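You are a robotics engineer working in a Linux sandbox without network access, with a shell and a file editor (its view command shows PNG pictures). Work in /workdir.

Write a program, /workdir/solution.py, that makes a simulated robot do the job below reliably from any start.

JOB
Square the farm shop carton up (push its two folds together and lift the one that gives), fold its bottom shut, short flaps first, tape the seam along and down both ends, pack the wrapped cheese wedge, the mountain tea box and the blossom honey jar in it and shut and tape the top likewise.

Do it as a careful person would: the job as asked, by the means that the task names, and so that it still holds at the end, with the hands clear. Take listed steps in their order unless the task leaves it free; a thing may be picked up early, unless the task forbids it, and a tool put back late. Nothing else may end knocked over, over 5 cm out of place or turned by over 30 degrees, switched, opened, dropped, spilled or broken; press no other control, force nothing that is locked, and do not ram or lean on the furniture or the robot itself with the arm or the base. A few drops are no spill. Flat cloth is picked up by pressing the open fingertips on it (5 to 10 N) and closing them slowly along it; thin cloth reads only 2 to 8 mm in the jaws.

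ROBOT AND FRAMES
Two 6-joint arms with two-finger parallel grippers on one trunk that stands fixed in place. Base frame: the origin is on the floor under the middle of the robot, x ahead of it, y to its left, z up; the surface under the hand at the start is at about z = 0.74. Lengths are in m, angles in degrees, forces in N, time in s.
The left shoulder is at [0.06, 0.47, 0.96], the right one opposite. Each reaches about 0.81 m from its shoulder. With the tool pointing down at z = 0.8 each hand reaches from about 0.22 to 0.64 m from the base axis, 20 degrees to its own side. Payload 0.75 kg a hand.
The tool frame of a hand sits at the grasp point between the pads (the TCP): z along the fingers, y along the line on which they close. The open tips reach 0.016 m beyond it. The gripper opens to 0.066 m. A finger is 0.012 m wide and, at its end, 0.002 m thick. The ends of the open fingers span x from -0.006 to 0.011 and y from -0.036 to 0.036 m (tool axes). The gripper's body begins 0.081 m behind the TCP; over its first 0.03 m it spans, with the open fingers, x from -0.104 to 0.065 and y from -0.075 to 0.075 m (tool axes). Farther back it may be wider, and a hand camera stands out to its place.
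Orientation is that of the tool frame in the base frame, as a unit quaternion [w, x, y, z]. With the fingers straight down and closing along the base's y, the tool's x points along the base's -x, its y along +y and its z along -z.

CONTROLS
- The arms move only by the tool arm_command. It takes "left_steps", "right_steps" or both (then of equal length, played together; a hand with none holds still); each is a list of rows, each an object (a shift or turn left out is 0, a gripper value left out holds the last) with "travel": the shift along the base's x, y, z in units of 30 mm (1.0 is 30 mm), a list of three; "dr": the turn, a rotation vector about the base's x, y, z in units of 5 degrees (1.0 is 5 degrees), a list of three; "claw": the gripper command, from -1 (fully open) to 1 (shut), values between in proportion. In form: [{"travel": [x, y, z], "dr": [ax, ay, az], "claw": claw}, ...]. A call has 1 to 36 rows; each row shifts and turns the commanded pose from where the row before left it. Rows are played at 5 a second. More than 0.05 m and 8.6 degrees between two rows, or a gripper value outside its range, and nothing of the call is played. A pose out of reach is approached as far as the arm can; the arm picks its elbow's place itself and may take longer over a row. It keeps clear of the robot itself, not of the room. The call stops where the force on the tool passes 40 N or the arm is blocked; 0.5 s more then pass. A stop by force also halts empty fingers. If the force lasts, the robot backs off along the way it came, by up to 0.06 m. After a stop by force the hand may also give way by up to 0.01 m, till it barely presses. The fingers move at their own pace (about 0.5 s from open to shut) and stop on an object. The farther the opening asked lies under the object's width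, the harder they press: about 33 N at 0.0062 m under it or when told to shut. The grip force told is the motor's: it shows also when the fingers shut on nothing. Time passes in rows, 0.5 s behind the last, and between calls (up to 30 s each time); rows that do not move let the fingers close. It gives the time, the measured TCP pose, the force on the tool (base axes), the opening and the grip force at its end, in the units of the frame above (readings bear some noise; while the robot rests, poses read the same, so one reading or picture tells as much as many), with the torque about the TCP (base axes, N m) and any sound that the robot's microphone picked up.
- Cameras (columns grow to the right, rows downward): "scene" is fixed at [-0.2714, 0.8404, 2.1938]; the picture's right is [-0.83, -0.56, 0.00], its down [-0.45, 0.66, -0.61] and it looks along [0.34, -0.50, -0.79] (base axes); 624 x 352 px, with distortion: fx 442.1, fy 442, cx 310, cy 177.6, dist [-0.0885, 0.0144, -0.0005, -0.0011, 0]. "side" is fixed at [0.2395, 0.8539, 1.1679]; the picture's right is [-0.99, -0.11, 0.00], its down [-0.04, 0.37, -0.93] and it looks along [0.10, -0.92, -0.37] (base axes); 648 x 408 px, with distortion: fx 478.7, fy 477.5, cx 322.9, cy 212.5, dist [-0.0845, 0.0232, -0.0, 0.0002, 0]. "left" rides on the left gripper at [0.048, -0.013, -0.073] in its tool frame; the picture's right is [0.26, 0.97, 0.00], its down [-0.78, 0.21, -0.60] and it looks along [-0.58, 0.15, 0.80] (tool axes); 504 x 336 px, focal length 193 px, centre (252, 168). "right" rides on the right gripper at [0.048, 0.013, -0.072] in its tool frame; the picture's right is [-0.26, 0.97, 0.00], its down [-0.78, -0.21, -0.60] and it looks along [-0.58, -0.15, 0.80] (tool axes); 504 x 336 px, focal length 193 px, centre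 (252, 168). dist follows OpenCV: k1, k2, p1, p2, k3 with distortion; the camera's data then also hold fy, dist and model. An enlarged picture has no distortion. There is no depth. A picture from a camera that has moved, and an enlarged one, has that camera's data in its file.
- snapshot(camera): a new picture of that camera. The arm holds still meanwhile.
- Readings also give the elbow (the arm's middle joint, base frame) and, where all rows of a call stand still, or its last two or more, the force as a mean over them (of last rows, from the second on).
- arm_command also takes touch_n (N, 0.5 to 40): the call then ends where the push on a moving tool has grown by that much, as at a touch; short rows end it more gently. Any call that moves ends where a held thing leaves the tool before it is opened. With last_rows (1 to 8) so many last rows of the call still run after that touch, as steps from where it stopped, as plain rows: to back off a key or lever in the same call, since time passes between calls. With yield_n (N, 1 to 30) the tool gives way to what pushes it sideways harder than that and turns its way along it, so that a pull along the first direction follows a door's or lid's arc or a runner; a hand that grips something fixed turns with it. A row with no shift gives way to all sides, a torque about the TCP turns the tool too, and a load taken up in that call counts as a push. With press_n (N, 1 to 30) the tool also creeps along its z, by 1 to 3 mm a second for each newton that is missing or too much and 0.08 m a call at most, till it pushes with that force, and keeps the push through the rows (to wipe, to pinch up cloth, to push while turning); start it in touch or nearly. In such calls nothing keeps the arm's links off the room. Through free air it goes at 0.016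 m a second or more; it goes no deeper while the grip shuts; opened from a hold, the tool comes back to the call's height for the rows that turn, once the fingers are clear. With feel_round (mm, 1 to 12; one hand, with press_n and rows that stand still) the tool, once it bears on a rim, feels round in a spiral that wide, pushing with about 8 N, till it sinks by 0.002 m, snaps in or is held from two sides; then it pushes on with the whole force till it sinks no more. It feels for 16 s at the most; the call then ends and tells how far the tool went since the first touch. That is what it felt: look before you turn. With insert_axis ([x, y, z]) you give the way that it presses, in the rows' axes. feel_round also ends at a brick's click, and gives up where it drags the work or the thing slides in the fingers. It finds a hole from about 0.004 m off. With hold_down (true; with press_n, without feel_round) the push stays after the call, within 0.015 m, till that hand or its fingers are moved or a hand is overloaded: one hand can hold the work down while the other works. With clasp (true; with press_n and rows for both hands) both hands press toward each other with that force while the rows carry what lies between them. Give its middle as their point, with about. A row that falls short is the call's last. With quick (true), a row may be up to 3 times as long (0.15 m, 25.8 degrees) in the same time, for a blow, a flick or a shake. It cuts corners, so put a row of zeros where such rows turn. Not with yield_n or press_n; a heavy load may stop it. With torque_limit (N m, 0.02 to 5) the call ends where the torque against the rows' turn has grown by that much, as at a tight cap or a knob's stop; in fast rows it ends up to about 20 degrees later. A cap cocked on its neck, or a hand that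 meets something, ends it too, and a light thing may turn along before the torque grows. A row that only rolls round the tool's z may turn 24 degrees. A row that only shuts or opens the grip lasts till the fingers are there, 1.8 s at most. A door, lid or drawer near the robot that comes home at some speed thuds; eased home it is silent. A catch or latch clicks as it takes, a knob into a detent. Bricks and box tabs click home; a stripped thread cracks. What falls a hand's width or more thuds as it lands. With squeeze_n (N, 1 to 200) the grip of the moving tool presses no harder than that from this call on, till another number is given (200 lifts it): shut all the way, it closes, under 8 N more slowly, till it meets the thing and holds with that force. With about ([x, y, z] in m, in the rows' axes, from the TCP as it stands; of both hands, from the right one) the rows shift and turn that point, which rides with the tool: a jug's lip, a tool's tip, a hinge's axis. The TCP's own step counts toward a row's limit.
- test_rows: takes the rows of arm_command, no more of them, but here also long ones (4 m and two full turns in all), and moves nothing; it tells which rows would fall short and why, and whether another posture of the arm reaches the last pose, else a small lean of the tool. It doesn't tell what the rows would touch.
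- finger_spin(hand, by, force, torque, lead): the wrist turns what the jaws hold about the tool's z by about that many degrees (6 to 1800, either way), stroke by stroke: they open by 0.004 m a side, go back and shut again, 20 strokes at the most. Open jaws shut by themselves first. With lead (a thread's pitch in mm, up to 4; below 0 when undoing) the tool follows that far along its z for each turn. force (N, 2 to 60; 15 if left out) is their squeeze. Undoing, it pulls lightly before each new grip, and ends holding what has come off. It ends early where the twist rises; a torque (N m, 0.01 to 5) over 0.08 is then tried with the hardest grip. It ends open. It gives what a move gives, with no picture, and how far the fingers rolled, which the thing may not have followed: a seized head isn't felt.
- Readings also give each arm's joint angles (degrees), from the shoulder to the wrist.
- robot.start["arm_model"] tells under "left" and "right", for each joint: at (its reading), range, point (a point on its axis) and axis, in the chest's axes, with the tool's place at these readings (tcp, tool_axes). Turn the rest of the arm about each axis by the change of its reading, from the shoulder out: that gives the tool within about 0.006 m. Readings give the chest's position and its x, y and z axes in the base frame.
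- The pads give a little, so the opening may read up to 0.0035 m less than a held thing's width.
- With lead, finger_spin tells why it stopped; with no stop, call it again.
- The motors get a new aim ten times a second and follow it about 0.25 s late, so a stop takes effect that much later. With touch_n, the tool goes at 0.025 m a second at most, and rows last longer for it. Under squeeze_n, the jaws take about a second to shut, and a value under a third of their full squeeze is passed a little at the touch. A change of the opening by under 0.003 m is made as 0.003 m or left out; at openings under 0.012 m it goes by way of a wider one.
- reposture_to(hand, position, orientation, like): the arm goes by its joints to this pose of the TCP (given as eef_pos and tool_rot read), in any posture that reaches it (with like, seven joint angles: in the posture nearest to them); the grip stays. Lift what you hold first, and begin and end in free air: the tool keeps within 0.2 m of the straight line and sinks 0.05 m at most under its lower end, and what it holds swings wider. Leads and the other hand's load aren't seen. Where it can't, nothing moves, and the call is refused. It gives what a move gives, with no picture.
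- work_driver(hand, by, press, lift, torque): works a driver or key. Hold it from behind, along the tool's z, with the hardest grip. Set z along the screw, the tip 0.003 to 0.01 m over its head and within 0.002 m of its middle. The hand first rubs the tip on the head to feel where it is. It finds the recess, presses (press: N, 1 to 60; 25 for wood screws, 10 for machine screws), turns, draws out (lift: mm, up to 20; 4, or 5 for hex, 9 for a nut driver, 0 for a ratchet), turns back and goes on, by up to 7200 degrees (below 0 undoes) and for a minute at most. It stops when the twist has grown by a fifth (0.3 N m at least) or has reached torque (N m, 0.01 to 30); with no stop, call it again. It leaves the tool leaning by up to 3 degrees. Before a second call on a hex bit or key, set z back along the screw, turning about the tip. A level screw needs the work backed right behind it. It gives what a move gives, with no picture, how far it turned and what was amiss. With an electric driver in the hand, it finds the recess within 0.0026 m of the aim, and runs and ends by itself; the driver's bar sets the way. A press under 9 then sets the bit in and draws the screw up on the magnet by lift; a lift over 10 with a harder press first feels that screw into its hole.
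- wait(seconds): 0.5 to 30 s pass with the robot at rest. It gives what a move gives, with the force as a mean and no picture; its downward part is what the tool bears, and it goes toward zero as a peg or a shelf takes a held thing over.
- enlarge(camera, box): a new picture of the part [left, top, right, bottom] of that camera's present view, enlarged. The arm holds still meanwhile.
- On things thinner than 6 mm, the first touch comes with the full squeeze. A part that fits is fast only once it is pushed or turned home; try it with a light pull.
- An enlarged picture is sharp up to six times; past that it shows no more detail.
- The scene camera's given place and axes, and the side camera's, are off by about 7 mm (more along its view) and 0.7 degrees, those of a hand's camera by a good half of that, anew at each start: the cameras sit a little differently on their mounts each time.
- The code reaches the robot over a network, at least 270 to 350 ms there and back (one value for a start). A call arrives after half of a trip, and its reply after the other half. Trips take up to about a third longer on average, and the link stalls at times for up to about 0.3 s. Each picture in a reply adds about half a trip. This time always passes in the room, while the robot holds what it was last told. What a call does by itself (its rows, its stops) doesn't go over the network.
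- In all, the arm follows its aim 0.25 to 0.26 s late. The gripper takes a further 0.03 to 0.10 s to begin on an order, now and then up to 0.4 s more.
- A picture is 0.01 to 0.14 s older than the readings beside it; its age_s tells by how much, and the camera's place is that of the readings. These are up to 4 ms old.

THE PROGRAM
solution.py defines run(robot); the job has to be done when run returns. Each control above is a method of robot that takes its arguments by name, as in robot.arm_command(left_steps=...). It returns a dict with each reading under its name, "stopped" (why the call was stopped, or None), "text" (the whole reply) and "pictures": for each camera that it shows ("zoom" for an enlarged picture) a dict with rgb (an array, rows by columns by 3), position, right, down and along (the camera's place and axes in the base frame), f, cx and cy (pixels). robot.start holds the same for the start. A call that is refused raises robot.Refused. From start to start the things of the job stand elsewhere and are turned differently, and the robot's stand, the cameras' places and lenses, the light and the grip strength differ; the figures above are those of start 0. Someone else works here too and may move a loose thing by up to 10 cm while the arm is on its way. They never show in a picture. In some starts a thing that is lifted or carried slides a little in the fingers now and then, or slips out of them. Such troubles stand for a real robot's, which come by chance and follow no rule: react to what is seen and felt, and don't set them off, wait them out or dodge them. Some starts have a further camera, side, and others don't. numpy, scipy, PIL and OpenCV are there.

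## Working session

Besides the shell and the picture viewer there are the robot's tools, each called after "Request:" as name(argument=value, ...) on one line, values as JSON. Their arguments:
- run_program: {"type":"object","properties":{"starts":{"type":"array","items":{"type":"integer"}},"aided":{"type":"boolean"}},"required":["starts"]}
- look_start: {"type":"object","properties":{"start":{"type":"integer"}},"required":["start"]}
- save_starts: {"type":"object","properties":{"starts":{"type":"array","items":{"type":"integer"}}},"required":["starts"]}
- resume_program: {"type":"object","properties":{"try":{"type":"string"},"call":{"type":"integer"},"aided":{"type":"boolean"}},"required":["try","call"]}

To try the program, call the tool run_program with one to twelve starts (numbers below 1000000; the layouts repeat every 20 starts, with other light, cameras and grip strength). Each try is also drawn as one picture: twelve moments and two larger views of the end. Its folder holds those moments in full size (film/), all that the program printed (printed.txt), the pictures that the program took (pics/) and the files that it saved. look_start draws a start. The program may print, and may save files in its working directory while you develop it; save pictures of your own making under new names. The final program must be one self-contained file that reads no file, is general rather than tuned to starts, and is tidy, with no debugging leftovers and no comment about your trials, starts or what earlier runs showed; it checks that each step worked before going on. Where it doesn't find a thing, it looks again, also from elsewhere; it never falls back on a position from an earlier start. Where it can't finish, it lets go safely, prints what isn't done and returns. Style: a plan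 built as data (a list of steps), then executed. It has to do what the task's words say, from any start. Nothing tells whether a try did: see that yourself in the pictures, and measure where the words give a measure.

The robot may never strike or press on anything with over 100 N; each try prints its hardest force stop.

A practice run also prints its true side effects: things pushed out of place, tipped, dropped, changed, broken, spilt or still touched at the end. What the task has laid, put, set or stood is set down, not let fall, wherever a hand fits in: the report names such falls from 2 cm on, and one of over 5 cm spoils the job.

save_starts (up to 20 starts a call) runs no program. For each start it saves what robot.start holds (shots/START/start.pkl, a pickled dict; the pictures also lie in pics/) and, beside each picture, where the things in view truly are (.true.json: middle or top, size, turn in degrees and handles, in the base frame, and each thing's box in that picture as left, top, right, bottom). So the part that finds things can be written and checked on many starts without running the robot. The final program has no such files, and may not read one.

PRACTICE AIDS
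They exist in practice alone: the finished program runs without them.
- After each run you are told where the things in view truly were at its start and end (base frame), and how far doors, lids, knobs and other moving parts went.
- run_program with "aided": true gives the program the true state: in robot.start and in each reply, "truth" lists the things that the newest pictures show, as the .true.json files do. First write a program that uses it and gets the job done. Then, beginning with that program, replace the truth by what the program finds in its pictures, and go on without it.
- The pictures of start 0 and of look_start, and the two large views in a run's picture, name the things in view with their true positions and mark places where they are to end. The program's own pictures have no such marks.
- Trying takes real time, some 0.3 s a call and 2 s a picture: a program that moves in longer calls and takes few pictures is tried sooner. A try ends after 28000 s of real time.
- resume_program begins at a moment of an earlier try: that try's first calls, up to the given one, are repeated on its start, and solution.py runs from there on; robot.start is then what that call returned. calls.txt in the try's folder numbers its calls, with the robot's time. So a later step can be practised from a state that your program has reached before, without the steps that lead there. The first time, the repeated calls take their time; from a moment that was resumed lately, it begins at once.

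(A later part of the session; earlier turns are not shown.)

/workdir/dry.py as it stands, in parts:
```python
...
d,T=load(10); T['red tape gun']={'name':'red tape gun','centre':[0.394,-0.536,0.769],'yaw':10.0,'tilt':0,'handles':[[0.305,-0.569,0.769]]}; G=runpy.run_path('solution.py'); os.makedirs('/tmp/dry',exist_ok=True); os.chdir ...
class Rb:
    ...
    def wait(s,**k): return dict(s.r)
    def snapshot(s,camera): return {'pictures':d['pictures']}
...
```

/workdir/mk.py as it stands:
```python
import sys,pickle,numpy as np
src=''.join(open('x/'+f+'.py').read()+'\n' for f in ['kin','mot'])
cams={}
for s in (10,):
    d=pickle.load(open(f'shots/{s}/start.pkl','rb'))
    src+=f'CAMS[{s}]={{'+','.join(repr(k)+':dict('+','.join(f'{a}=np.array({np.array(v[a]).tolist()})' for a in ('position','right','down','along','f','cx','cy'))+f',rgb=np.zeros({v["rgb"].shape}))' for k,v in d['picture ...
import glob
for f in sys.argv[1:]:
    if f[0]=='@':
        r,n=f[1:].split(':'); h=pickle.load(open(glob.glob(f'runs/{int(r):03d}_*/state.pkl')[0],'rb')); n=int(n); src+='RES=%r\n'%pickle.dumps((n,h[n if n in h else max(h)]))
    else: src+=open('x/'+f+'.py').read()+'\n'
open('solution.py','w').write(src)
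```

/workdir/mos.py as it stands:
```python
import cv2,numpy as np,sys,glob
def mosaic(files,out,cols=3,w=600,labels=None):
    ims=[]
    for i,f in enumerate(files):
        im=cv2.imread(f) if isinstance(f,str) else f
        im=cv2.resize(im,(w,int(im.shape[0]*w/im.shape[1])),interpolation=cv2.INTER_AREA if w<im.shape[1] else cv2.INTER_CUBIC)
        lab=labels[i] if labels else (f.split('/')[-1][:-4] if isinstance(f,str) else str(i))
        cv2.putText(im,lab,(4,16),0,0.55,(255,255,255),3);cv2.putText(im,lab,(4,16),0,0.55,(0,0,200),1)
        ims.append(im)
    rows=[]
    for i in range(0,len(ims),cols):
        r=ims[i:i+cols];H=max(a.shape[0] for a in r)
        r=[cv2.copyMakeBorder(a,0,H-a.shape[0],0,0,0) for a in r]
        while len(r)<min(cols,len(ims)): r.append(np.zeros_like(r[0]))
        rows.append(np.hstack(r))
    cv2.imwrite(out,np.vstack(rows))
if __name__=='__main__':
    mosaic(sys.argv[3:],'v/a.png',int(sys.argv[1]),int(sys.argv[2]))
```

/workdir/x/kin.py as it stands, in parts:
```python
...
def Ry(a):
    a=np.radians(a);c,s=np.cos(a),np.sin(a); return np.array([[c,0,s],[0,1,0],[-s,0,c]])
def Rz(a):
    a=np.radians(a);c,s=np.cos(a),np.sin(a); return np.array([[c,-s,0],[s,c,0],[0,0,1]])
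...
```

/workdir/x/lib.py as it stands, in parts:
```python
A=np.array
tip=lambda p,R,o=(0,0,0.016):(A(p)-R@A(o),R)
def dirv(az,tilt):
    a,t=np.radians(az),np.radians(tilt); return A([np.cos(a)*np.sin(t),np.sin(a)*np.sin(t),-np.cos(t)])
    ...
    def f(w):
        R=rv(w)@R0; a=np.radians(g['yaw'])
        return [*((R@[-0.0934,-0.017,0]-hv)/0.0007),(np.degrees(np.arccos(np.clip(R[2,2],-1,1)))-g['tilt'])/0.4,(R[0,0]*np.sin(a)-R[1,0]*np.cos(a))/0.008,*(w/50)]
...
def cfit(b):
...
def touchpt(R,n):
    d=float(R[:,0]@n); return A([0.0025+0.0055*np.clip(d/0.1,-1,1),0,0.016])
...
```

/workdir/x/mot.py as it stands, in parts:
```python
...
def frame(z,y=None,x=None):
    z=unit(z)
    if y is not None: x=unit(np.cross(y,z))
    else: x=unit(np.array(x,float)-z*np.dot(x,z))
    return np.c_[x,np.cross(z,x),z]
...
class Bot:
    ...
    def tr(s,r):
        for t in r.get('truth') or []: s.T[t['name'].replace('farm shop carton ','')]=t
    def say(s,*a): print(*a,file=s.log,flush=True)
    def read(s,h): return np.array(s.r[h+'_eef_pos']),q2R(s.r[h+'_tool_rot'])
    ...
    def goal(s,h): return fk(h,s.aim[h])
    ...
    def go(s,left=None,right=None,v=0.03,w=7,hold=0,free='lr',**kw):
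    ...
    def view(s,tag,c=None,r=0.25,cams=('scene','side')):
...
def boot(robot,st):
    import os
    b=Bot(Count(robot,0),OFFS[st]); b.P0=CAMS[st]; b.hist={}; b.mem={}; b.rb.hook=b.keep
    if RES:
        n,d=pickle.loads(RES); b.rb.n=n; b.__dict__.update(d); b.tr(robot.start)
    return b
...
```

```bash
cd /workdir; cat x/e9.py; cat dry.py; cat runs/020_start10/log.txt | tail -50; ls runs/020_start10; cat dev.py
```

```text
def run(robot):
    b=boot(robot,10); b.view('s',cams=('scene',)); c=cpos(b); x0=c[0]; yl=c[1]+0.11; yr=yl-0.37
    RL=frame(dirv(-90,24),x=[0,-1,0]); ol=(0.008,0,0.016)
    RR=frame(dirv(90,12),y=[0,1,0]); o=(0.0025,-0.033,0.016)
    b.go(right=tip([x0,yr-0.02,0.80],RR,o),left=tip([x0,yl+0.006,0.86],frame(dirv(-90,10),x=[-1,0,0]),ol))
    b.go(left=[tip([x0,yl+0.006,0.82],RL,ol),tip([x0,yl+0.006,0.76],RL,ol)],right=tip([x0,yr-0.01,0.76],RR,o),hold=1)
    b.go(left=tip([x0,yl+0.006,0.75],RL,ol),right=tip([x0,yr-0.01,0.748],RR,o),v=0.005,hold=1)
    b.go(left=tip([x0,yl+0.006,0.7405],RL,ol),right=tip([x0,yr-0.01,0.748],RR,o),v=0.005,free='r')
    for d in (0.016,0.022,0.03,0.04):
        b.go(right=tip([x0,yr+d,0.748],RR,o),v=0.006,hold=1,free='')
        b.go(right=tip([x0,yr+d,0.77],RR,o),v=0.005,hold=1,free=''); b.view('l%d'%(d*1000),cams=('right',))
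        if ang(b)>4: break
        b.go(right=tip([x0,yr+d,0.748],RR,o),v=0.005,hold=1,free='')
    else: return
    yh=cpos(b)[1]-0.11
    def at(a):
        r=np.radians(a); dy=np.interp(a,[10,30,60,90,130],[d-0.008,0.008,0.004,-0.003,-0.012]); dz=np.interp(a,[10,45],[0,-0.012])
        return tip([x0,yh-0.15*np.cos(r)+dy,0.743+0.15*np.sin(r)+dz],RR,o)
    for seg in ((20,30,40),(50,60),(70,80)): b.go(right=[at(a) for a in seg],v=0.01,free=''); b.state('')
    b.go(left=[tip([x0,yl+0.012,0.755],RL,ol),tip([x0,yl+0.14,0.82],RL,ol)],free=''); b.view('80',[x0,0,0.82],cams=('scene','side'))
    for seg in ((90,100),(110,120),(125,130)): b.go(right=[at(a) for a in seg],v=0.01,hold=1,free=''); b.state('')
    b.view('130',[x0,0,0.82],cams=('scene','side'))
    for seg in ((120,110),(100,90)): b.go(right=[at(a) for a in seg],v=0.01,hold=1,free=''); b.state('')
    p,R=at(90); b.go(right=(p+[0,-0.01,0.012],R),v=0.005,hold=2,free=''); b.state('')
    b.go(right=(p+[0,-0.04,0.06],R),v=0.005,hold=2,free=''); b.view('free',[x0,0,0.82],cams=('scene','side'))
    b.r=b.rb.wait(seconds=10); cfit(b)
import sys,os,runpy,pickle,numpy as np
from dev import load
d,T=load(10); T['red tape gun']={'name':'red tape gun','centre':[0.394,-0.536,0.769],'yaw':10.0,'tilt':0,'handles':[[0.305,-0.569,0.769]]}; G=runpy.run_path('solution.py'); os.makedirs('/tmp/dry',exist_ok=True); os.chdir('/tmp/dry')
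class Rb:
    Refused=ValueError
    def __init__(s):
        s.r=dict(d,truth=list(T.values()),stopped=None)
        if G.get('RES'):
            st=pickle.loads(G['RES'])[1]; s.r['truth']=list(st['T'].values())
            for h in('left','right'): s.set(h,*st['cmd'][h],st['aim'][h])
        s.start=dict(s.r)
    def set(s,h,p,R,near):
        q=G['ik'](h,p,R,near); assert q is not None,(h,p)
        s.r[h+'_eef_pos']=p; s.r[h+'_tool_rot']=G['R2q'](R); s.r[h+'_joint angles']=np.insert(q*G['SG'][h],2,0)
    def arm_command(s,**k):
        for h in('left','right'):
            for row in k.get(h+'_steps',[]):
                s.set(h,np.array(s.r[h+'_eef_pos'])+0.03*np.array(row.get('travel',[0,0,0])),G['rv'](5*np.array(row.get('dr',[0,0,0])))@G['q2R'](s.r[h+'_tool_rot']),G['joints'](s.r,h))
        return dict(s.r)
    def wait(s,**k): return dict(s.r)
    def snapshot(s,camera): return {'pictures':d['pictures']}
    def enlarge(s,camera,box): return {'pictures':{'zoom':d['pictures'][camera]}}
try: G['run'](Rb())
finally:
    for l in open('log.txt'):
        if ' q [' in l: print(l.split(' e [')[0],l.split(' q ')[1],end='')
        elif 'LIMIT' in l: print(l,end='')
# s c1 [0.376, -0.013, 0.742] -90.0 0 rw=2
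 c2 l [0.384 0.104 0.875] e [-0.2 -1.7 -0.9] [0.2 0.2 0.3] F [-8.  8.  1.] w 0.066 q [-45  28  87 -10  58 -42]
 c2 r [ 0.378 -0.263  0.825] e [-0.6  0.8  3. ] [0.2 0.5 0.3] F [ 0. -0. -6.] w 0.066 q [ 28  17 117  12  44  13]
 c3 l [0.377 0.12  0.77 ] e [ 0.7  2.8 -1.5] [0.2 0.3 0.3] F [ 2. -2.  4.] w 0.066 q [ -40   34  104  -39   31 -101]
 c3 r [ 0.38  -0.253  0.784] e [1.1 0.7 1.2] [ 0.3 -0.1 -0.3] F [-3. -3.  3.] w 0.066 q [ 30  23 117  15  36  12]
 c4 l [0.376 0.121 0.758] e [-0.4  4.6 -3.8] [0.8 0.5 0.3] F [-4.  4.  4.] w 0.066 q [ -40   35  104  -39   30 -100]
 c4 r [ 0.38  -0.253  0.773] e [1.9 1.1 2.9] [ 0.2 -0.3  0.1] F [ 2. -0.  4.] w 0.066 q [ 30  25 117  15  35  11]
 c5 l [0.377 0.118 0.756] e [0.7 1.6 3.9] [-0.1 -0.2 -0.4] F [-9. 11. 16.] w 0.066 q [-40  36 104 -41  29 -97]
 c5 r [ 0.38  -0.253  0.773] e [1.5 1.2 2.3] [ 0.3 -0.4 -0. ] F [2. 2. 4.] w 0.066 q [ 30  25 117  16  34  10]
 c6 r [ 0.377 -0.235  0.769] e [-1.9 -6.8 -1.3] [-0.6  0.7 -0.3] F [-5. -9.  0.] w 0.066 q [ 33  27 115  14  36  15]
 c7 r [ 0.375 -0.235  0.788] e [-3.2 -6.6 -4.4] [-0.6  0.9 -0.2] F [ 0. -3. -8.] w 0.066 q [ 33  24 115  13  39  17]
# l16 c8 [0.375, -0.008, 0.748] -90.0 3 rw=2
 c9 r [ 0.379 -0.235  0.769] e [ 0.9 -6.6 -1.7] [-0.5  0.1 -0.3] F [-3. -7.  5.] w 0.066 q [ 32  27 115  14  35  15]
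 c10 r [ 0.38  -0.234  0.768] e [  1.5 -12.4  -2.4] [-0.7  0.7 -1.1] F [ -8. -12.   6.] w 0.066 q [ 32  27 114  14  36  16]
 c11 r [ 0.379 -0.234  0.788] e [  0.4 -11.5  -4.4] [-0.9  0.9 -0.7] F [-0. -5. -7.] w 0.066 q [ 33  24 114  12  39  18]
# l22 c12 [0.377, -0.007, 0.748] -89.0 3 rw=2
 c13 r [ 0.382 -0.233  0.768] e [  3.6 -11.   -2.3] [-0.6  0.3 -0.9] F [ 2. -5.  4.] w 0.066 q [ 32  27 114  14  36  16]
 c14 r [ 0.383 -0.233  0.767] e [  4.6 -18.9  -3.1] [-0.9  0.8 -1.7] F [ -8. -15.   8.] w 0.066 q [ 32  28 113  13  36  17]
 c15 r [ 0.38  -0.232  0.786] e [  1.6 -17.9  -6.6] [-1.1  1.1 -0.6] F [ 1. -9. -8.] w 0.066 q [ 33  25 113  12  40  18]
# l30 c16 [0.377, -0.006, 0.748] -89.0 2 rw=2
 c17 r [ 0.382 -0.232  0.767] e [  3.9 -18.2  -3.1] [-1.1  0.7 -1. ] F [ -1. -12.   8.] w 0.066 q [ 33  28 113  13  36  17]
 c18 r [ 0.385 -0.231  0.766] e [  6.7 -26.8  -4.3] [-1.3  1.1 -1.9] F [ -6. -18.  10.] w 0.0661 q [ 33  28 112  12  37  19]
 c19 r [ 0.386 -0.229  0.785] e [  7.5 -24.8  -7.8] [-1.4  1.1 -1.4] F [  3. -12.  -7.] w 0.066 q [ 33  26 112  11  40  20]
# l40 c20 [0.38, -0.004, 0.742] -89.0 0 rw=2
 c21 r [ 0.387 -0.229  0.767] e [  8.4 -25.3  -4. ] [-1.5  0.5 -1.5] F [  0. -13.   8.] w 0.066 q [ 33  28 112  12  37  19]
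calls.txt
film
film.png
log.txt
pics
printed.txt
solution.py
state.pkl
v00_s_scene.png
v01_l16_right.png
v02_l22_right.png
v03_l30_right.png
v04_l40_right.png
import pickle, cv2, numpy as np, json, glob
from scipy.spatial.transform import Rotation as Ro
from mos import mosaic
def load(s):
    d=pickle.load(open(f'shots/{s}/start.pkl','rb')); T={}
    for f in glob.glob(f'shots/{s}/pics/*.true.json'):
        for t in json.load(open(f))['things']: T[t['name']]=t
    return d,T
def loadpic(f):
    c=json.load(open(f[:-4]+'.json'))
    c={k:(np.array(v) if isinstance(v,list) else v) for k,v in c.items()}
    c['rgb']=cv2.imread(f)[:,:,::-1].copy(); return c
def proj(c,P):
    P=np.atleast_2d(P)-c['position']; X=P@np.array([c['right'],c['down'],c['along']]).T
    x=X[:,0]/X[:,2];y=X[:,1]/X[:,2]
    if 'dist' in c:
        k1,k2,p1,p2,k3=c['dist'];r=x*x+y*y;k=1+k1*r+k2*r*r+k3*r**3
        x,y=x*k+2*p1*x*y+p2*(r+2*x*x),y*k+p1*(r+2*y*y)+2*p2*x*y
    return np.c_[c['f']*x+c['cx'],c.get('fy',c['f'])*y+c['cy']]
def ray(c,uv):
    x=(uv[0]-c['cx'])/c['f'];y=(uv[1]-c['cy'])/c.get('fy',c['f'])
    if 'dist' in c:
        x,y=cv2.undistortPoints(np.array([[[x,y]]],float),np.eye(3),np.array(c['dist'],float))[0,0]
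    d=x*np.array(c['right'])+y*np.array(c['down'])+np.array(c['along']); return d/np.linalg.norm(d)
def hit(c,uv,z):
    d=ray(c,uv); return c['position']+d*(z-c['position'][2])/d[2]
def draw(im,c,P,col=(0,255,0),sc=1,closed=True):
    q=(proj(c,P)+0.5)*sc-0.5
    cv2.polylines(im,[np.int32(np.clip(q,-1e4,1e4)*16)],closed,col,1,cv2.LINE_AA,4)
```

View /workdir/start0/pics/000_scene.png

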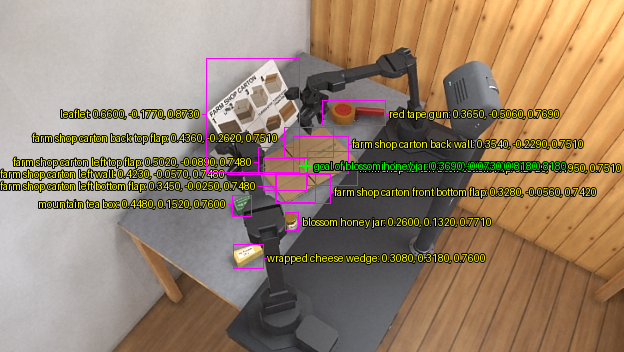

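View /workdir/start0/pics/000_side.png

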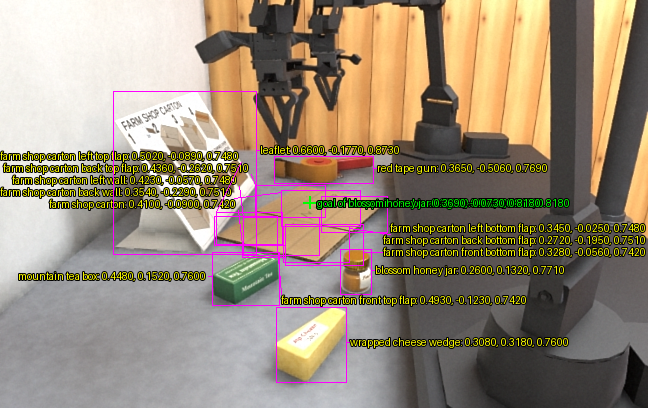

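```bash
cd /workdir; python3 mos.py 2 1000 runs/020_start10/v0[1-4]*.png; cat runs/020_start10/printed.txt | head -30; cat runs/020_start10/calls.txt | tail -30 | cut -c1-200
```

```text
21 47.6 s arm_command
22 49.0 s arm_command
23 50.7 s arm_command
24 52.3 s arm_command
25 56.7 s arm_command
26 58.3 s arm_command
27 61.4 s arm_command
28 62.8 s arm_command
29 63.1 s enlarge
30 63.5 s snapshot
31 67.3 s arm_command
32 71.3 s arm_command
33 73.0 s arm_command
34 74.2 s arm_command
35 76.2 s arm_command
36 78.2 s arm_command
37 78.5 s snapshot
38 80.9 s arm_command
39 82.1 s arm_command
40 84.1 s arm_command
41 84.4 s snapshot
42 86.5 s arm_command
43 88.0 s arm_command
44 90.0 s arm_command
45 90.3 s snapshot
46 92.5 s arm_command
47 93.9 s arm_command
48 95.9 s arm_command
49 96.2 s snapshot
50 98.3 s arm_command
```

View /workdir/v/a.png

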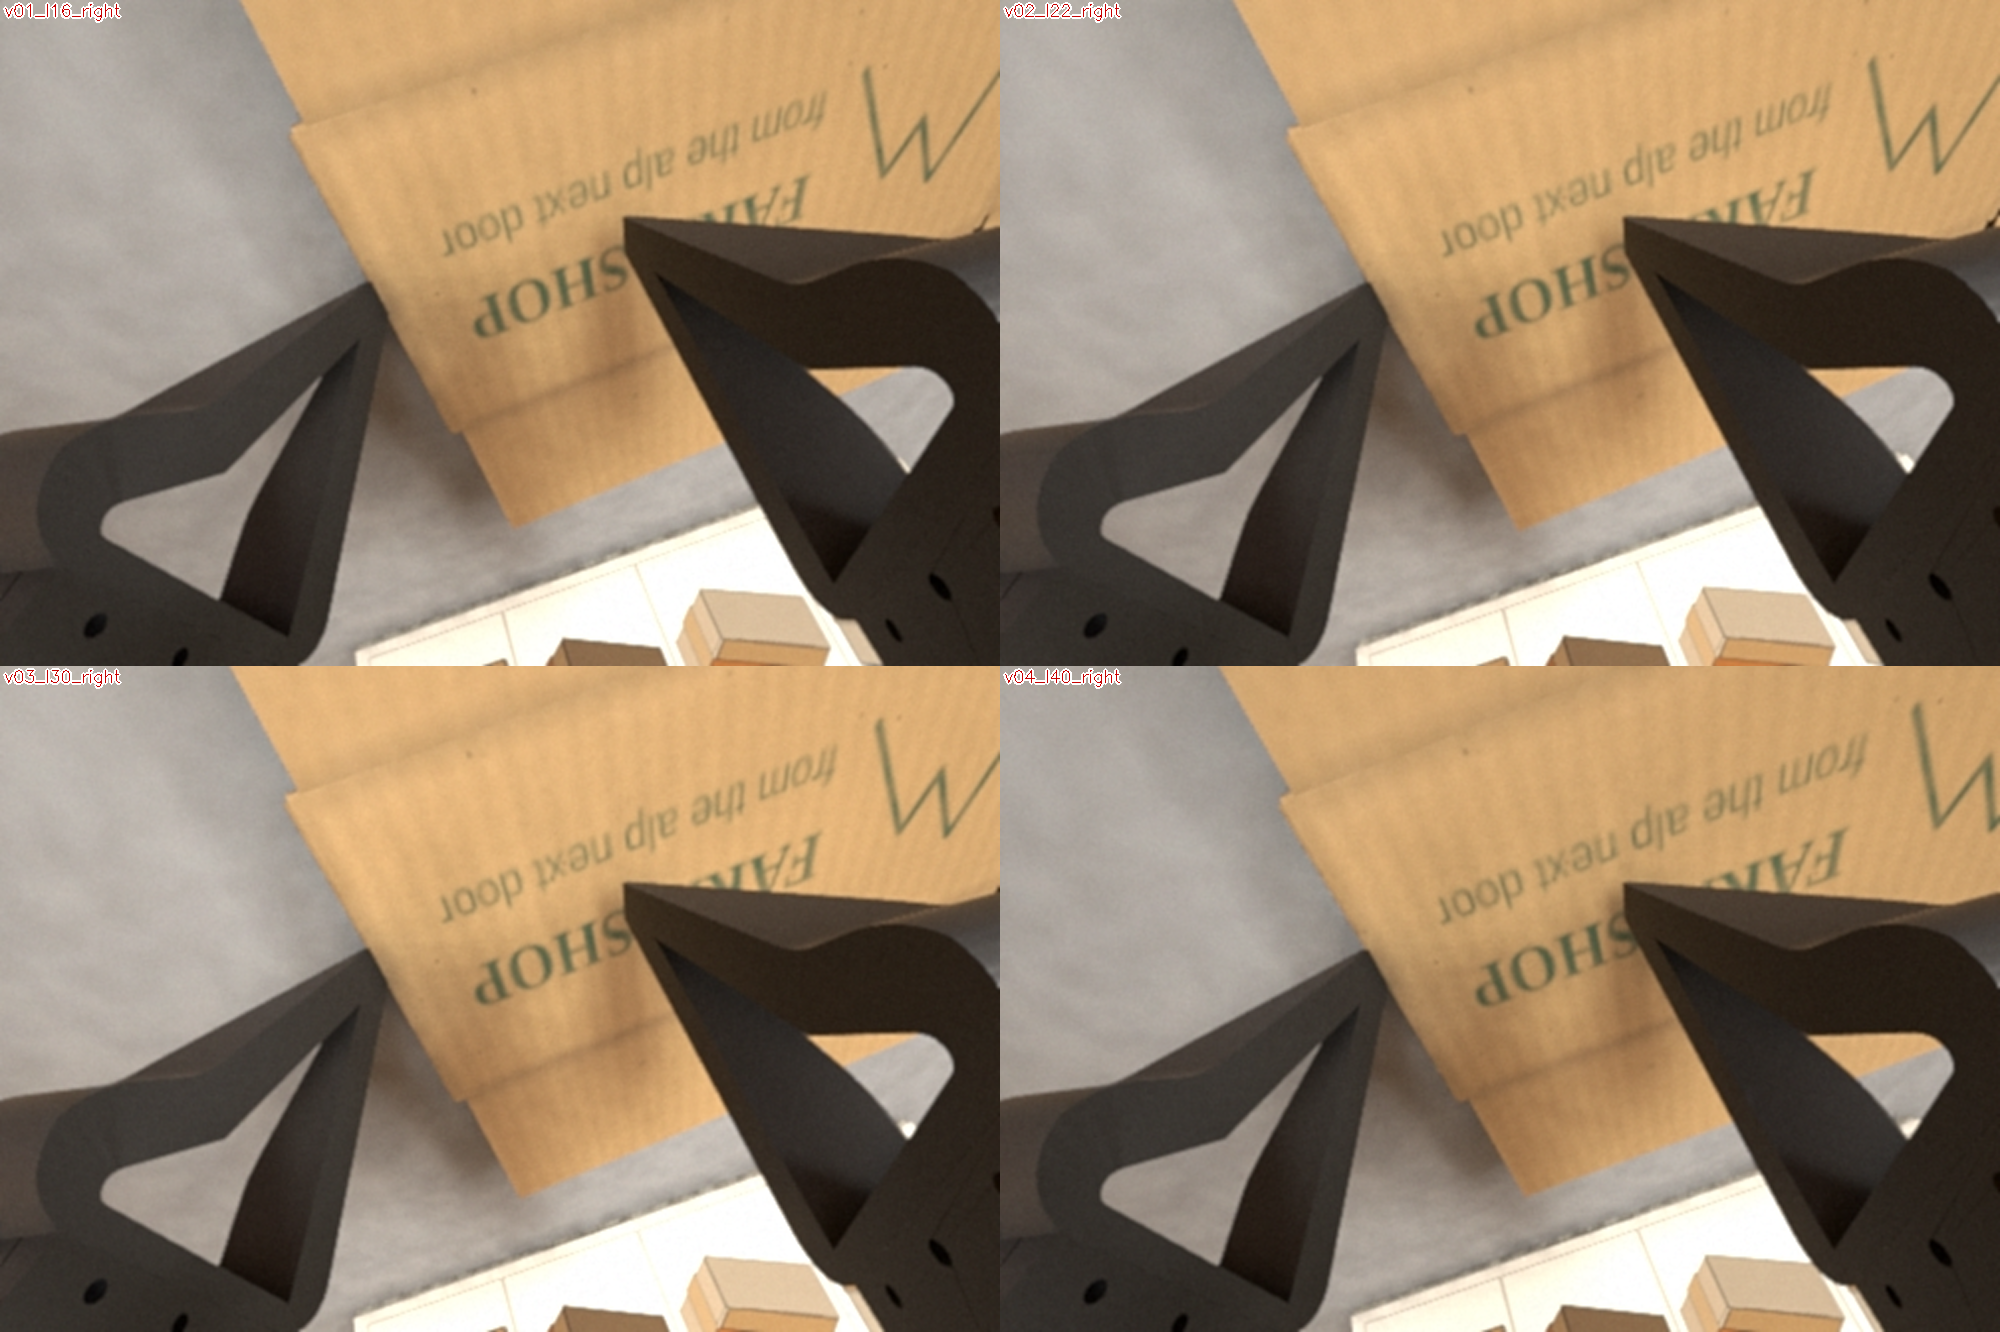

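```bash
cd /workdir; ls runs/00[23]*/ runs/00[23]*/pics | head -60; ls v
```

```text
runs/002_start4/:
calls.txt
film
film.png
pics
printed.txt
solution.py

runs/002_start4/pics:
000_left.json
000_left.png
000_right.json
000_right.png
000_scene.json
000_scene.png
000_side.json
000_side.png
001_zoom.json
001_zoom.png
002_zoom.json
002_zoom.png
003_zoom.json
003_zoom.png
004_zoom.json
004_zoom.png
005_zoom.json
005_zoom.png
006_zoom.json
006_zoom.png
007_scene.json
007_scene.png

runs/003_start0/:
calls.txt
film
film.png
pics
printed.txt
solution.py

runs/003_start0/pics:
000_left.json
000_left.png
000_right.json
000_right.png
000_scene.json
000_scene.png
000_side.json
000_side.png
003_zoom.json
003_zoom.png
007_zoom.json
007_zoom.png
011_zoom.json
011_zoom.png
014_zoom.json
014_zoom.png
020_zoom.json
020_zoom.png
021_zoom.json
a.png
all_right0.png
all_right1.png
all_scene0.png
all_scene1.png
all_side0.png
all_side1.png
cal10.pkl
cal19.pkl
cal7.pkl
s0_left.png
s0_right.png
s0_scene.png
s0_side.png
```

```bash
cd /workdir; python3 mos.py 3 600 runs/002_start4/pics/00[1-6]_zoom.png
```

```text
(no output)
```

View /workdir/v/a.png

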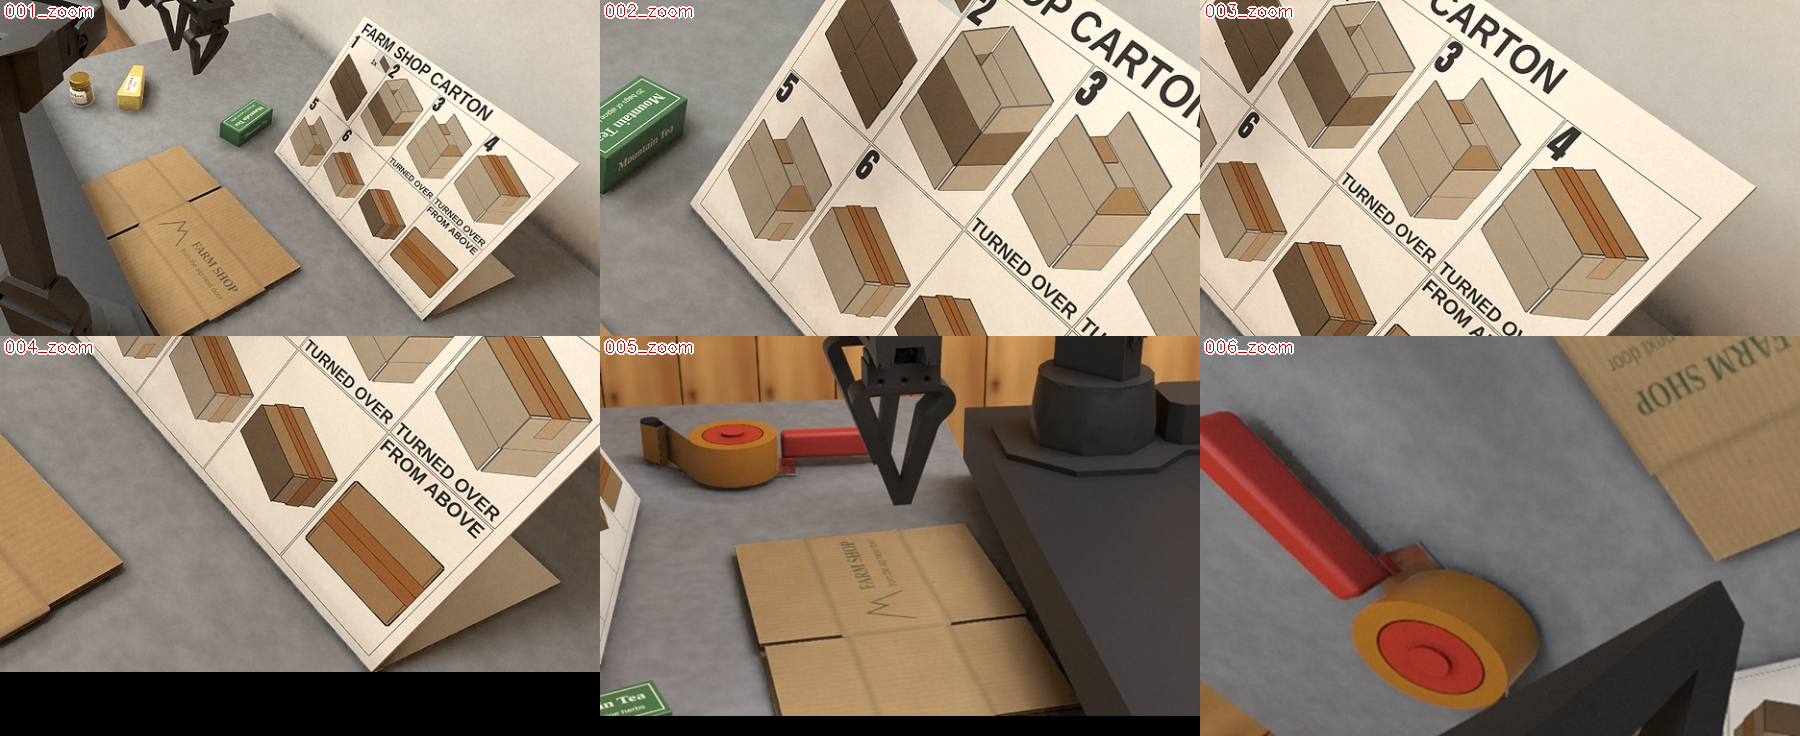

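```bash
cd /workdir; python3 - <<'E'
s=open('mk.py').read()
s=s.replace("r,n=f[1:].split(':'); h=","r,n,*o=f[1:].split(':'); o=int(o[0]) if o else 0; h=").replace("h[n if n in h else max(h)]","h[n-o if n-o in h else max(h)]")
open('mk.py','w').write(s)
E
cat >> x/lib.py <<'E'
def wall(b,cams=('side','scene','right','left')):
    for cam in cams:
        r=b.rb.snapshot(camera=cam); b.tr(r); T={t['name'].replace('farm shop carton ',''):t for t in r.get('truth') or []}
        v=[180-t['now'] if k=='back wall' else t['now'] for k,t in T.items() if k.endswith('wall') and 'now' in t]
        if v: b.say('  wall c%d'%b.rb.n,v,T.get('farm shop carton',{}).get('centre'),T.get('farm shop carton',{}).get('tilt')); return v[0]
    return 0
E
cat > x/e10.py <<'E'
def run(robot):
    b=boot(robot,10); wall(b); x0=0.378; yl=0.105; d=0.04
    RL=frame(dirv(-90,24),x=[0,-1,0]); ol=(0.008,0,0.016)
    RR=frame(dirv(90,12),y=[0,1,0]); o=(0.0025,-0.033,0.016)
    yh=-0.004-0.11
    def at(a):
        r=np.radians(a); dy=np.interp(a,[10,30,60,90,130],[d-0.012,0.008,0.004,-0.003,-0.012]); dz=np.interp(a,[10,45],[0,-0.012])
        return tip([x0,yh-0.15*np.cos(r)+dy,0.743+0.15*np.sin(r)+dz],RR,o)
    for seg in ((20,30,40),(50,60),(70,80)): b.go(right=[at(a) for a in seg],v=0.01,free=''); wall(b)
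    b.view('80',[x0,0,0.82],cams=('scene','side'))
    b.go(left=[tip([x0,yl+0.012,0.755],RL,ol),tip([x0,yl+0.14,0.82],RL,ol)],free=''); wall(b)
    for seg in ((90,100),(110,120),(125,130)): b.go(right=[at(a) for a in seg],v=0.01,hold=1,free=''); wall(b)
    b.view('130',[x0,0,0.82],cams=('scene','side'))
    for seg in ((120,110),(100,90)): b.go(right=[at(a) for a in seg],v=0.01,hold=1,free=''); wall(b)
    p,R=at(90); b.go(right=(p+[0,-0.01,0.012],R),v=0.005,hold=2,free=''); wall(b)
    b.go(right=(p+[0,-0.04,0.06],R),v=0.005,hold=2,free=''); b.view('free',[x0,0,0.82],cams=('scene','side'))
    b.r=b.rb.wait(seconds=10); cfit(b)
E
python3 mk.py lib e10 @20:49:29 && python3 dry.py
```

```text
 c54 r [ 0.385 -0.189  0.863] [ 37  18 106   9  50  26]
 c59 r [ 0.383 -0.153  0.887] [42 20 98  7 56 33]
 c64 r [ 0.382 -0.109  0.905] [46 23 88  5 61 39]
 c71 l [0.378 0.26  0.837] [-22  15 121 -38  40 -84]
 c76 r [ 0.382 -0.061  0.906] [50 29 78  4 65 44]
 c81 r [ 0.382 -0.017  0.889] [53 37 67  4 67 47]
 c86 r [0.382 0.002 0.874] [54 42 62  3 67 49]
 c93 r [ 0.382 -0.041  0.905] [51 32 73  4 66 45]
 c98 r [ 0.382 -0.088  0.913] [48 25 84  5 63 41]
 c103 r [ 0.38  -0.099  0.924] [47 23 85  5 64 40]
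 c108 r [ 0.38  -0.13   0.972] [44 16 86  5 71 38]
```

Request:
resume_program(try="020_start10", call=49, aided=true)

```text
start 10: the program ran to its end; ended at 140 s after 30 calls; force stops 0; side effects: none; picture: runs/021_start10/film.png
truly, at the start (base frame, m): farm shop carton middle [0.375, -0.125, 0.742], turned -90.0 degrees; wrapped cheese wedge middle [0.377, 0.276, 0.76], turned -153.0 degrees; farm shop carton inside top [0.33, -0.125, 0.818], turned -90.0 degrees; mountain tea box middle [0.527, 0.107, 0.76], turned -171.0 degrees; blossom honey jar middle [0.384, 0.109, 0.771], turned -175.0 degrees; farm shop carton left bottom flap middle [0.29, -0.09, 0.748], turned to 0.0 degrees (shut 90.0, open 0.0); farm shop carton left wall middle [0.375, -0.09, 0.748], turned to 2.0 degrees (shut 90.0, open 0.0); farm shop carton front bottom flap middle [0.286, -0.125, 0.742], turned to 0.0 degrees (shut 90.0, open 0.0); farm shop carton left top flap middle [0.46, -0.09, 0.748], turned to 0.0 degrees (shut 90.0, open 0.0); farm shop carton front top flap middle [0.464, -0.125, 0.742], turned to 0.0 degrees (shut 90.0, open 0.0); farm shop carton back bottom flap middle [0.286, -0.275, 0.751], turned to 0.0 degrees (shut 90.0, open 0.0); farm shop carton back wall middle [0.375, -0.275, 0.751], turned to 178.0 degrees (shut 90.0, open 0.0); farm shop carton right bottom flap middle [0.29, -0.31, 0.744], turned to -0.0 degrees (shut 90.0, open 0.0); farm shop carton right wall middle [0.375, -0.31, 0.744], turned to 2.0 degrees (shut 90.0, open 0.0); farm shop carton back top flap middle [0.464, -0.275, 0.751], turned to 0.0 degrees (shut 90.0, open 0.0); farm shop carton right top flap middle [0.46, -0.31, 0.744], turned to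 -0.0 degrees (shut 90.0, open 0.0)
truly, at the end (base frame, m): farm shop carton middle [0.381, -0.04, 0.742], turned -89.0 degrees; wrapped cheese wedge middle [0.441, 0.368, 0.76], turned 180.0 degrees; mountain tea box middle [0.58, 0.296, 0.76], turned -171.0 degrees; blossom honey jar middle [0.3, 0.38, 0.771], turned -145.0 degrees; farm shop carton back wall middle [0.381, -0.059, 0.894], turned to 97.6 degrees (shut 90.0, open 0.0); farm shop carton back bottom flap middle [0.292, -0.06, 0.894], turned to 0.0 degrees (shut 90.0, open 0.0); farm shop carton back top flap middle [0.47, -0.058, 0.894], turned to 0.0 degrees (shut 90.0, open 0.0); farm shop carton right wall middle [0.382, -0.161, 0.818], turned to 82.4 degrees (shut 90.0, open 0.0); farm shop carton right bottom flap middle [0.297, -0.162, 0.818], turned to -0.0 degrees (shut 90.0, open 0.0); farm shop carton right top flap middle [0.467, -0.16, 0.818], turned to -0.0 degrees (shut 90.0, open 0.0); farm shop carton left wall middle [0.38, 0.062, 0.818], turned to 82.4 degrees (shut 90.0, open 0.0); farm shop carton left bottom flap middle [0.295, 0.061, 0.818], turned to 0.0 degrees (shut 90.0, open 0.0); farm shop carton left top flap middle [0.465, 0.063, 0.818], turned to 0.0 degrees (shut 90.0, open 0.0); farm shop carton front bottom flap middle [0.292, -0.041, 0.742], turned to 0.0 degrees (shut 90.0, open 0.0); farm shop carton front top flap middle [0.47, -0.039, 0.742], turned to 0.1 degrees (shut 90.0, open 0.0); leaflet middle [0.729, -0.2, 0.873], turned -90.0 degrees
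truly, parts that move: farm shop carton left bottom flap turns from 90 (shut) to 0 (open) degrees: 0 at the start, 0 to 0 on the way, 0 at the end; farm shop carton left wall turns from 90 (shut) to 0 (open) degrees: 2 at the start, 2 to 134.2 on the way, 82.4 at the end; farm shop carton front bottom flap turns from 90 (shut) to 0 (open) degrees: 0 at the start, 0 to 0 on the way, 0 at the end; farm shop carton left top flap turns from 90 (shut) to 0 (open) degrees: 0 at the start, 0 to 0 on the way, 0 at the end; farm shop carton front top flap turns from 90 (shut) to 0 (open) degrees: 0 at the start, 0 to 0.1 on the way, 0.1 at the end; farm shop carton back bottom flap turns from 90 (shut) to 0 (open) degrees: 0 at the start, 0 to 0 on the way, 0 at the end; farm shop carton back wall turns from 90 (shut) to 0 (open) degrees: 178 at the start, 45.8 to 178 on the way, 97.6 at the end; farm shop carton right bottom flap turns from 90 (shut) to 0 (open) degrees: -0 at the start, -0 to -0 on the way, -0 at the end
```

```bash
cd /workdir; cat runs/021_start10/log.txt; python3 mos.py 3 600 runs/021_start10/v*.png
```

```text
  wall c50 [9.0, 9.0] [0.38, -0.004, 0.742] 0
 c51 r [ 0.384 -0.208  0.846] e [  3.7 -15.   -5.3] [-1.3  0.5 -0.6] F [-0. -6. -6.] w 0.066 q [ 36  19 107   8  50  26]
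  wall c52 [34.7, 34.69999999999999, 34.7] [0.379, -0.005, 0.742] 0
 c53 r [ 0.386 -0.171  0.883] e [  5.7 -14.6  -0.6] [-1.   0.2 -1.3] F [ -6. -13.   6.] w 0.066 q [40 19 99  6 56 33]
  wall c54 [54.2, 54.2, 54.2] [0.381, -0.005, 0.743] 1
 c55 r [ 0.385 -0.117  0.909] e [ 4.5 -4.8  7.4] [ 0.1  0.1 -1.1] F [-6. -9. 10.] w 0.066 q [45 23 89  6 62 39]
  wall c56 [77.9, 77.9, 77.9] [0.381, -0.006, 0.743] 1
# 80 c58 [0.381, -0.006, 0.743] -88.0 1 rw=78
 c59 l [0.377 0.256 0.828] e [-1.4 -2.8 -3.4] [-0.3  0.2  0.1] F [ 8. -3. -5.] w 0.066 q [-22  16 121 -39  39 -84]
  wall c60 [77.1, 77.1, 77.1] [0.381, -0.005, 0.742] 0
 c61 r [ 0.382 -0.065  0.912] e [ 1.9 -1.  10.5] [ 0.6 -0.6 -0.6] F [-2. -6. 11.] w 0.0654 q [49 28 78  5 65 44]
  wall c62 [96.7, 96.7, 96.7] [0.381, -0.005, 0.742] 0
 c63 r [ 0.379 -0.014  0.896] e [-1.6  6.1 12.3] [ 1.4 -0.7  0.4] F [-4. -4.  8.] w 0.0648 q [53 37 67  4 67 47]
  wall c64 [117.8, 117.8, 117.8] [0.381, -0.005, 0.742] 0
 c65 r [0.376 0.002 0.871] e [-4.1  2.4  2.9] [0.  0.2 0.4] F [-0.  1.  4.] w 0.0657 q [55 42 63  4 68 49]
  wall c66 [134.1, 134.1, 134.1] [0.381, -0.025, 0.742] 0
# 130 c68 [0.381, -0.025, 0.742] -89.0 0 rw=134
 c69 r [ 0.376 -0.04   0.892] e [-4.2  1.5 -2.7] [-0.2  0.6  0.3] F [ 8. 11.  1.] w 0.0657 q [52 34 73  5 66 45]
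  wall c70 [120.8, 120.8] [0.381, -0.04, 0.742] 0
 c71 r [ 0.377 -0.086  0.909] e [-3.6  2.5  5.9] [ 0.9 -0.   0.2] F [6. 8. 8.] w 0.0653 q [48 25 84  6 63 41]
  wall c72 [102.3, 102.3, 102.3] [0.381, -0.04, 0.742] 0
 c73 r [ 0.378 -0.1    0.911] e [-3.  -1.9 -4.2] [-0.5  1.  -0.1] F [ 7.  8. -2.] w 0.0658 q [47 24 85  6 65 40]
  wall c74 [96.3, 96.3, 96.3] [0.381, -0.04, 0.742] 0
 c75 r [ 0.376 -0.129  0.956] e [-4.8 -1.2 -7.7] [-0.4  1.2 -0.3] F [ 5.  4. -3.] w 0.066 q [44 18 87  6 70 39]
# free c77 [0.381, -0.04, 0.742] -89.0 0 rw=82
  CARTON c79 [ 0.381 -0.049  0.818] X [-0.01  1.   -0.  ] Z [ 1.    0.01 -0.  ] th 82.4 
```

View /workdir/v/a.png

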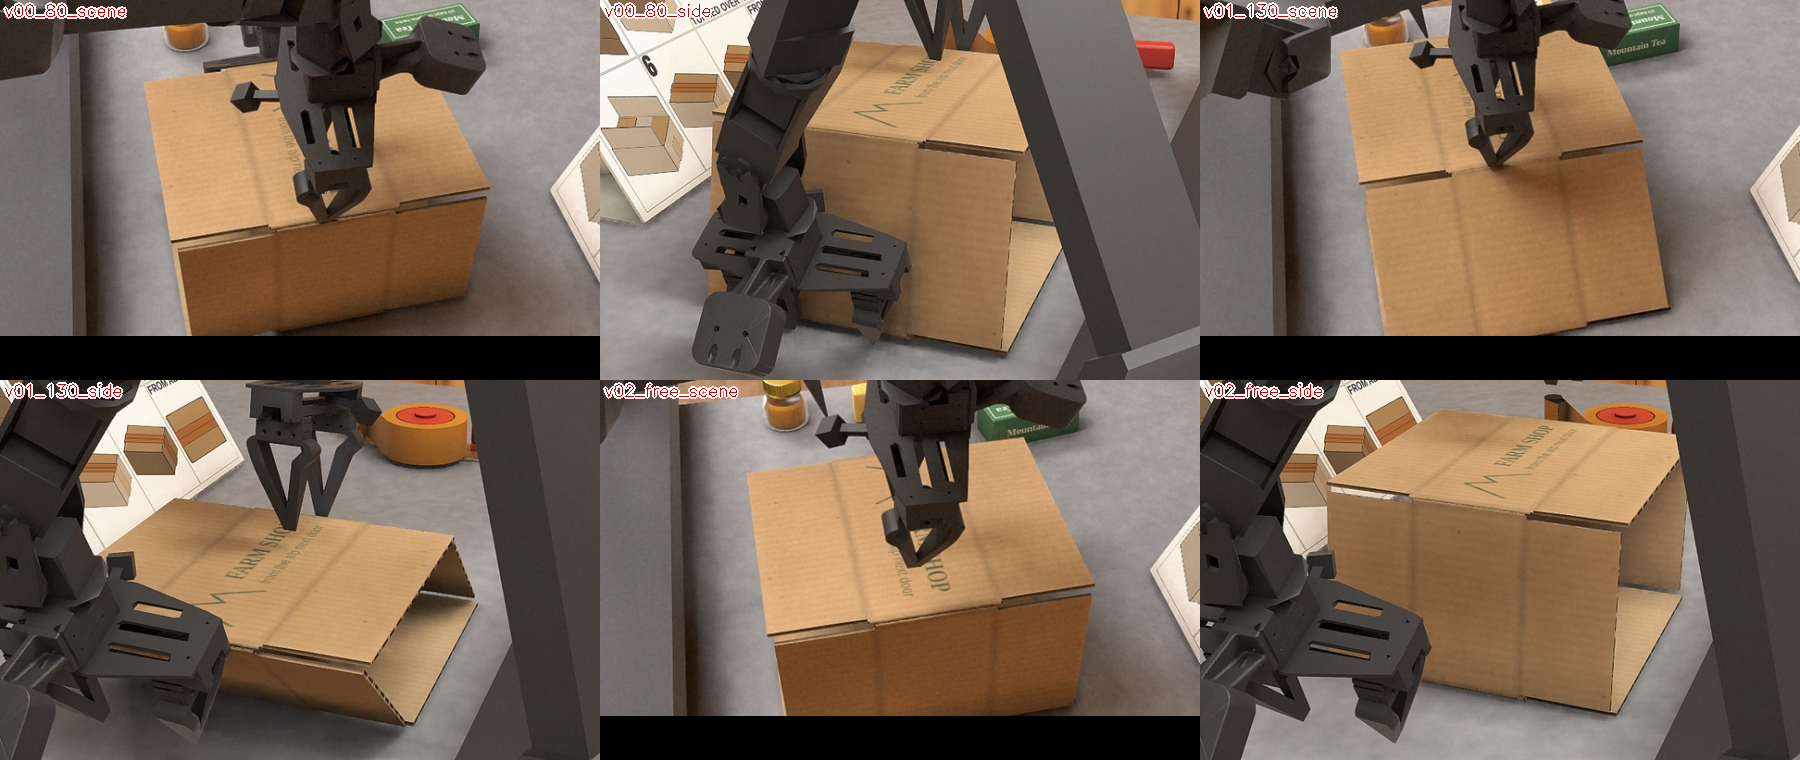

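```bash
cd /workdir
cat >> x/lib.py <<'E'
def clasp_both(c,R,half,tilt,off=0.0):
    out={}
    for h,s in(('left',1),('right',-1)):
        X,Y,Z=R.T; t=np.radians(tilt); z=-s*X*np.cos(t)+Z*np.sin(t); Rt=frame(z,x=Z*np.cos(t)+s*X*np.sin(t))
        out[h]=tip(c+s*X*half+Y*off,Rt,touchpt(Rt,-s*X))
    return out
def both(b,L,**k): return b.go(left=[w['left'] for w in L],right=[w['right'] for w in L],**k)
E
cat > x/e11.py <<'E'
def run(robot):
    b=boot(robot,10); x0=0.378; b.mem['dry']=(A([0.381,-0.04,0.818]),np.c_[[0,1,0],[0,0,1.],[1,0,0]],90)
    p,R=b.goal('right')
    b.go(right=(p+[0,0.008,-0.011],R),v=0.005,hold=2,free=''); wall(b)
    b.go(right=[(p+[0,-0.04,0.03],R),(p+[0,-0.08,0.06],R),(p+[0,-0.1,0.1],R)],v=0.008,hold=2,free=''); c,R,th=cfit(b)
    a=np.degrees(np.arctan2(R[1,2],R[0,2])); R0=Rz(a)@np.c_[[0,1,0],[0,0,1.],[1,0,0]]; off=0.016
    W=clasp_both(c,R0,0.113+0.05,0,off)
    b.go(left=(W['left'][0]+[0,0.03,0.06],W['left'][1]),right=(W['right'][0]+[0,-0.05,0.12],W['right'][1]))
    both(b,[W,clasp_both(c,R0,0.113+0.01,0,off)],hold=2); both(b,[clasp_both(c,R0,0.113+0.005,0,off)],v=0.005,hold=1)
    half=0.113-0.009
    both(b,[clasp_both(c,R0,half,0,off)],v=0.004,hold=2,free=''); b.view('clasp',c,cams=('scene','side')); cfit(b)
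    c1=A([0.39,-0.05,0.91])
    both(b,[clasp_both(c+[0,0,0.03],R0,half,0,off),clasp_both(c1,R0,half,0,off)],v=0.015,free=''); cfit(b)
    Rn=np.c_[[0,1,0],[0,0,1.],[1,0,0]]
    both(b,[clasp_both(c1,Ry(k)@Rn,half,0,off) for k in range(10,91,10)],w=6,free=''); cfit(b); R1=Ry(90)@Rn
    c2=A([0.39,-0.05,0.89])
    both(b,[clasp_both(c2,Rz(55*k)@R1,half,50*min(1,1.5*k),off) for k in np.arange(1,9)/8],w=6,free=''); R2=Rz(55)@R1; cfit(b); b.view('air',c2,cams=('scene','side'))
    c3=A([0.39,-0.05,0.8665])
    both(b,[clasp_both(c3,R2,half,50,off)],v=0.005,hold=2,free=''); cfit(b)
    both(b,[clasp_both(c3,R2,0.113+0.01,50,off)],v=0.005,free=''); both(b,[clasp_both(c3+[0,0,0.03],R2,0.113+0.02,55,off)],v=0.015); cfit(b); b.view('stood',c2,cams=('scene','side'))
E
python3 mk.py lib e11 @21:66 && sed -i 's/def snapshot(s,camera): return {/def snapshot(s,camera): return {"truth":[],/' dry.py && python3 dry.py
```

```text
 c67 r [0.382 0.011 0.864] [55 44 60  3 67 49]
 c72 r [ 0.382 -0.1    0.981] [47 20 79  5 73 41]
 c77 l [0.376 0.169 0.895] [ -17   35  123 -109   84 -111]
 c77 r [ 0.379 -0.27   0.959] [  1  21 128  86  92 118]
 c78 l [0.382 0.097 0.836] [ -28   48  112 -119   81 -107]
 c78 r [ 0.381 -0.177  0.833] [ 17  47 119 101  88 102]
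 c79 l [0.38  0.093 0.835] [ -28   48  112 -120   80 -107]
 c79 r [ 0.38  -0.173  0.833] [ 18  46 119 102  88 102]
 c80 l [0.379 0.079 0.835] [ -30   48  110 -121   79 -108]
 c80 r [ 0.379 -0.159  0.834] [ 20  46 118 104  87 103]
 c87 l [0.388 0.069 0.937] [ -31   33  112 -119   73 -120]
 c87 r [ 0.385 -0.172  0.93 ] [ 18  29 123 101  84 115]
LIMIT left [ -30.384   36.05   109.134 -115.704   73.215 -175.961]
LIMIT left [ -30.312   36.299  108.898 -115.643   73.258  179.033]
LIMIT right [ 16.318  32.242 118.521 104.33   82.112 178.244]
LIMIT right [  16.282   32.514  118.314  104.308   82.145 -176.815]
 c92 l [0.407 0.071 0.915] [ -29   38  107 -117   74  150]
 c92 r [ 0.407 -0.171  0.914] [  17   34  117  100   85 -154]
LIMIT left [ -56.453   14.059  115.523 -175.554   -7.318  174.986]Traceback (most recent call last):
  File "/workdir/dry.py", line 23, in <module>
    try: G['run'](Rb())
         ~~~~~~~~^^^^^^
  File "solution.py", line 214, in run
    both(b,[clasp_both(c2,Rz(55*k)@R1,half,50*min(1,1.5*k),off) for k in np.arange(1,9)/8],w=6,free=''); R2=Rz(55)@R1; cfit(b); b.view('air',c2,cams=('scene','side'))
    ~~~~^^^^^^^^^^^^^^^^^^^^^^^^^^^^^^^^^^^^^^^^^^^^^^^^^^^^^^^^^^^^^^^^^^^^^^^^^^^^^^^^^^^^^^^^^^^^^^^
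  File "solution.py", line 196, in both
    def both(b,L,**k): return b.go(left=[w['left'] for w in L],right=[w['right'] for w in L],**k)
                              ~~~~^^^^^^^^^^^^^^^^^^^^^^^^^^^^^^^^^^^^^^^^^^^^^^^^^^^^^^^^^^^^^^^
  File "solution.py", line 91, in go
    if q is None: raise RuntimeError(f'{h} out of reach {p1}')
                  ^^^^^^^^^^^^^^^^^^^^^^^^^^^^^^^^^^^^^^^^^^^^
RuntimeError: right out of reach [ 0.495 -0.104  0.9  ]
```

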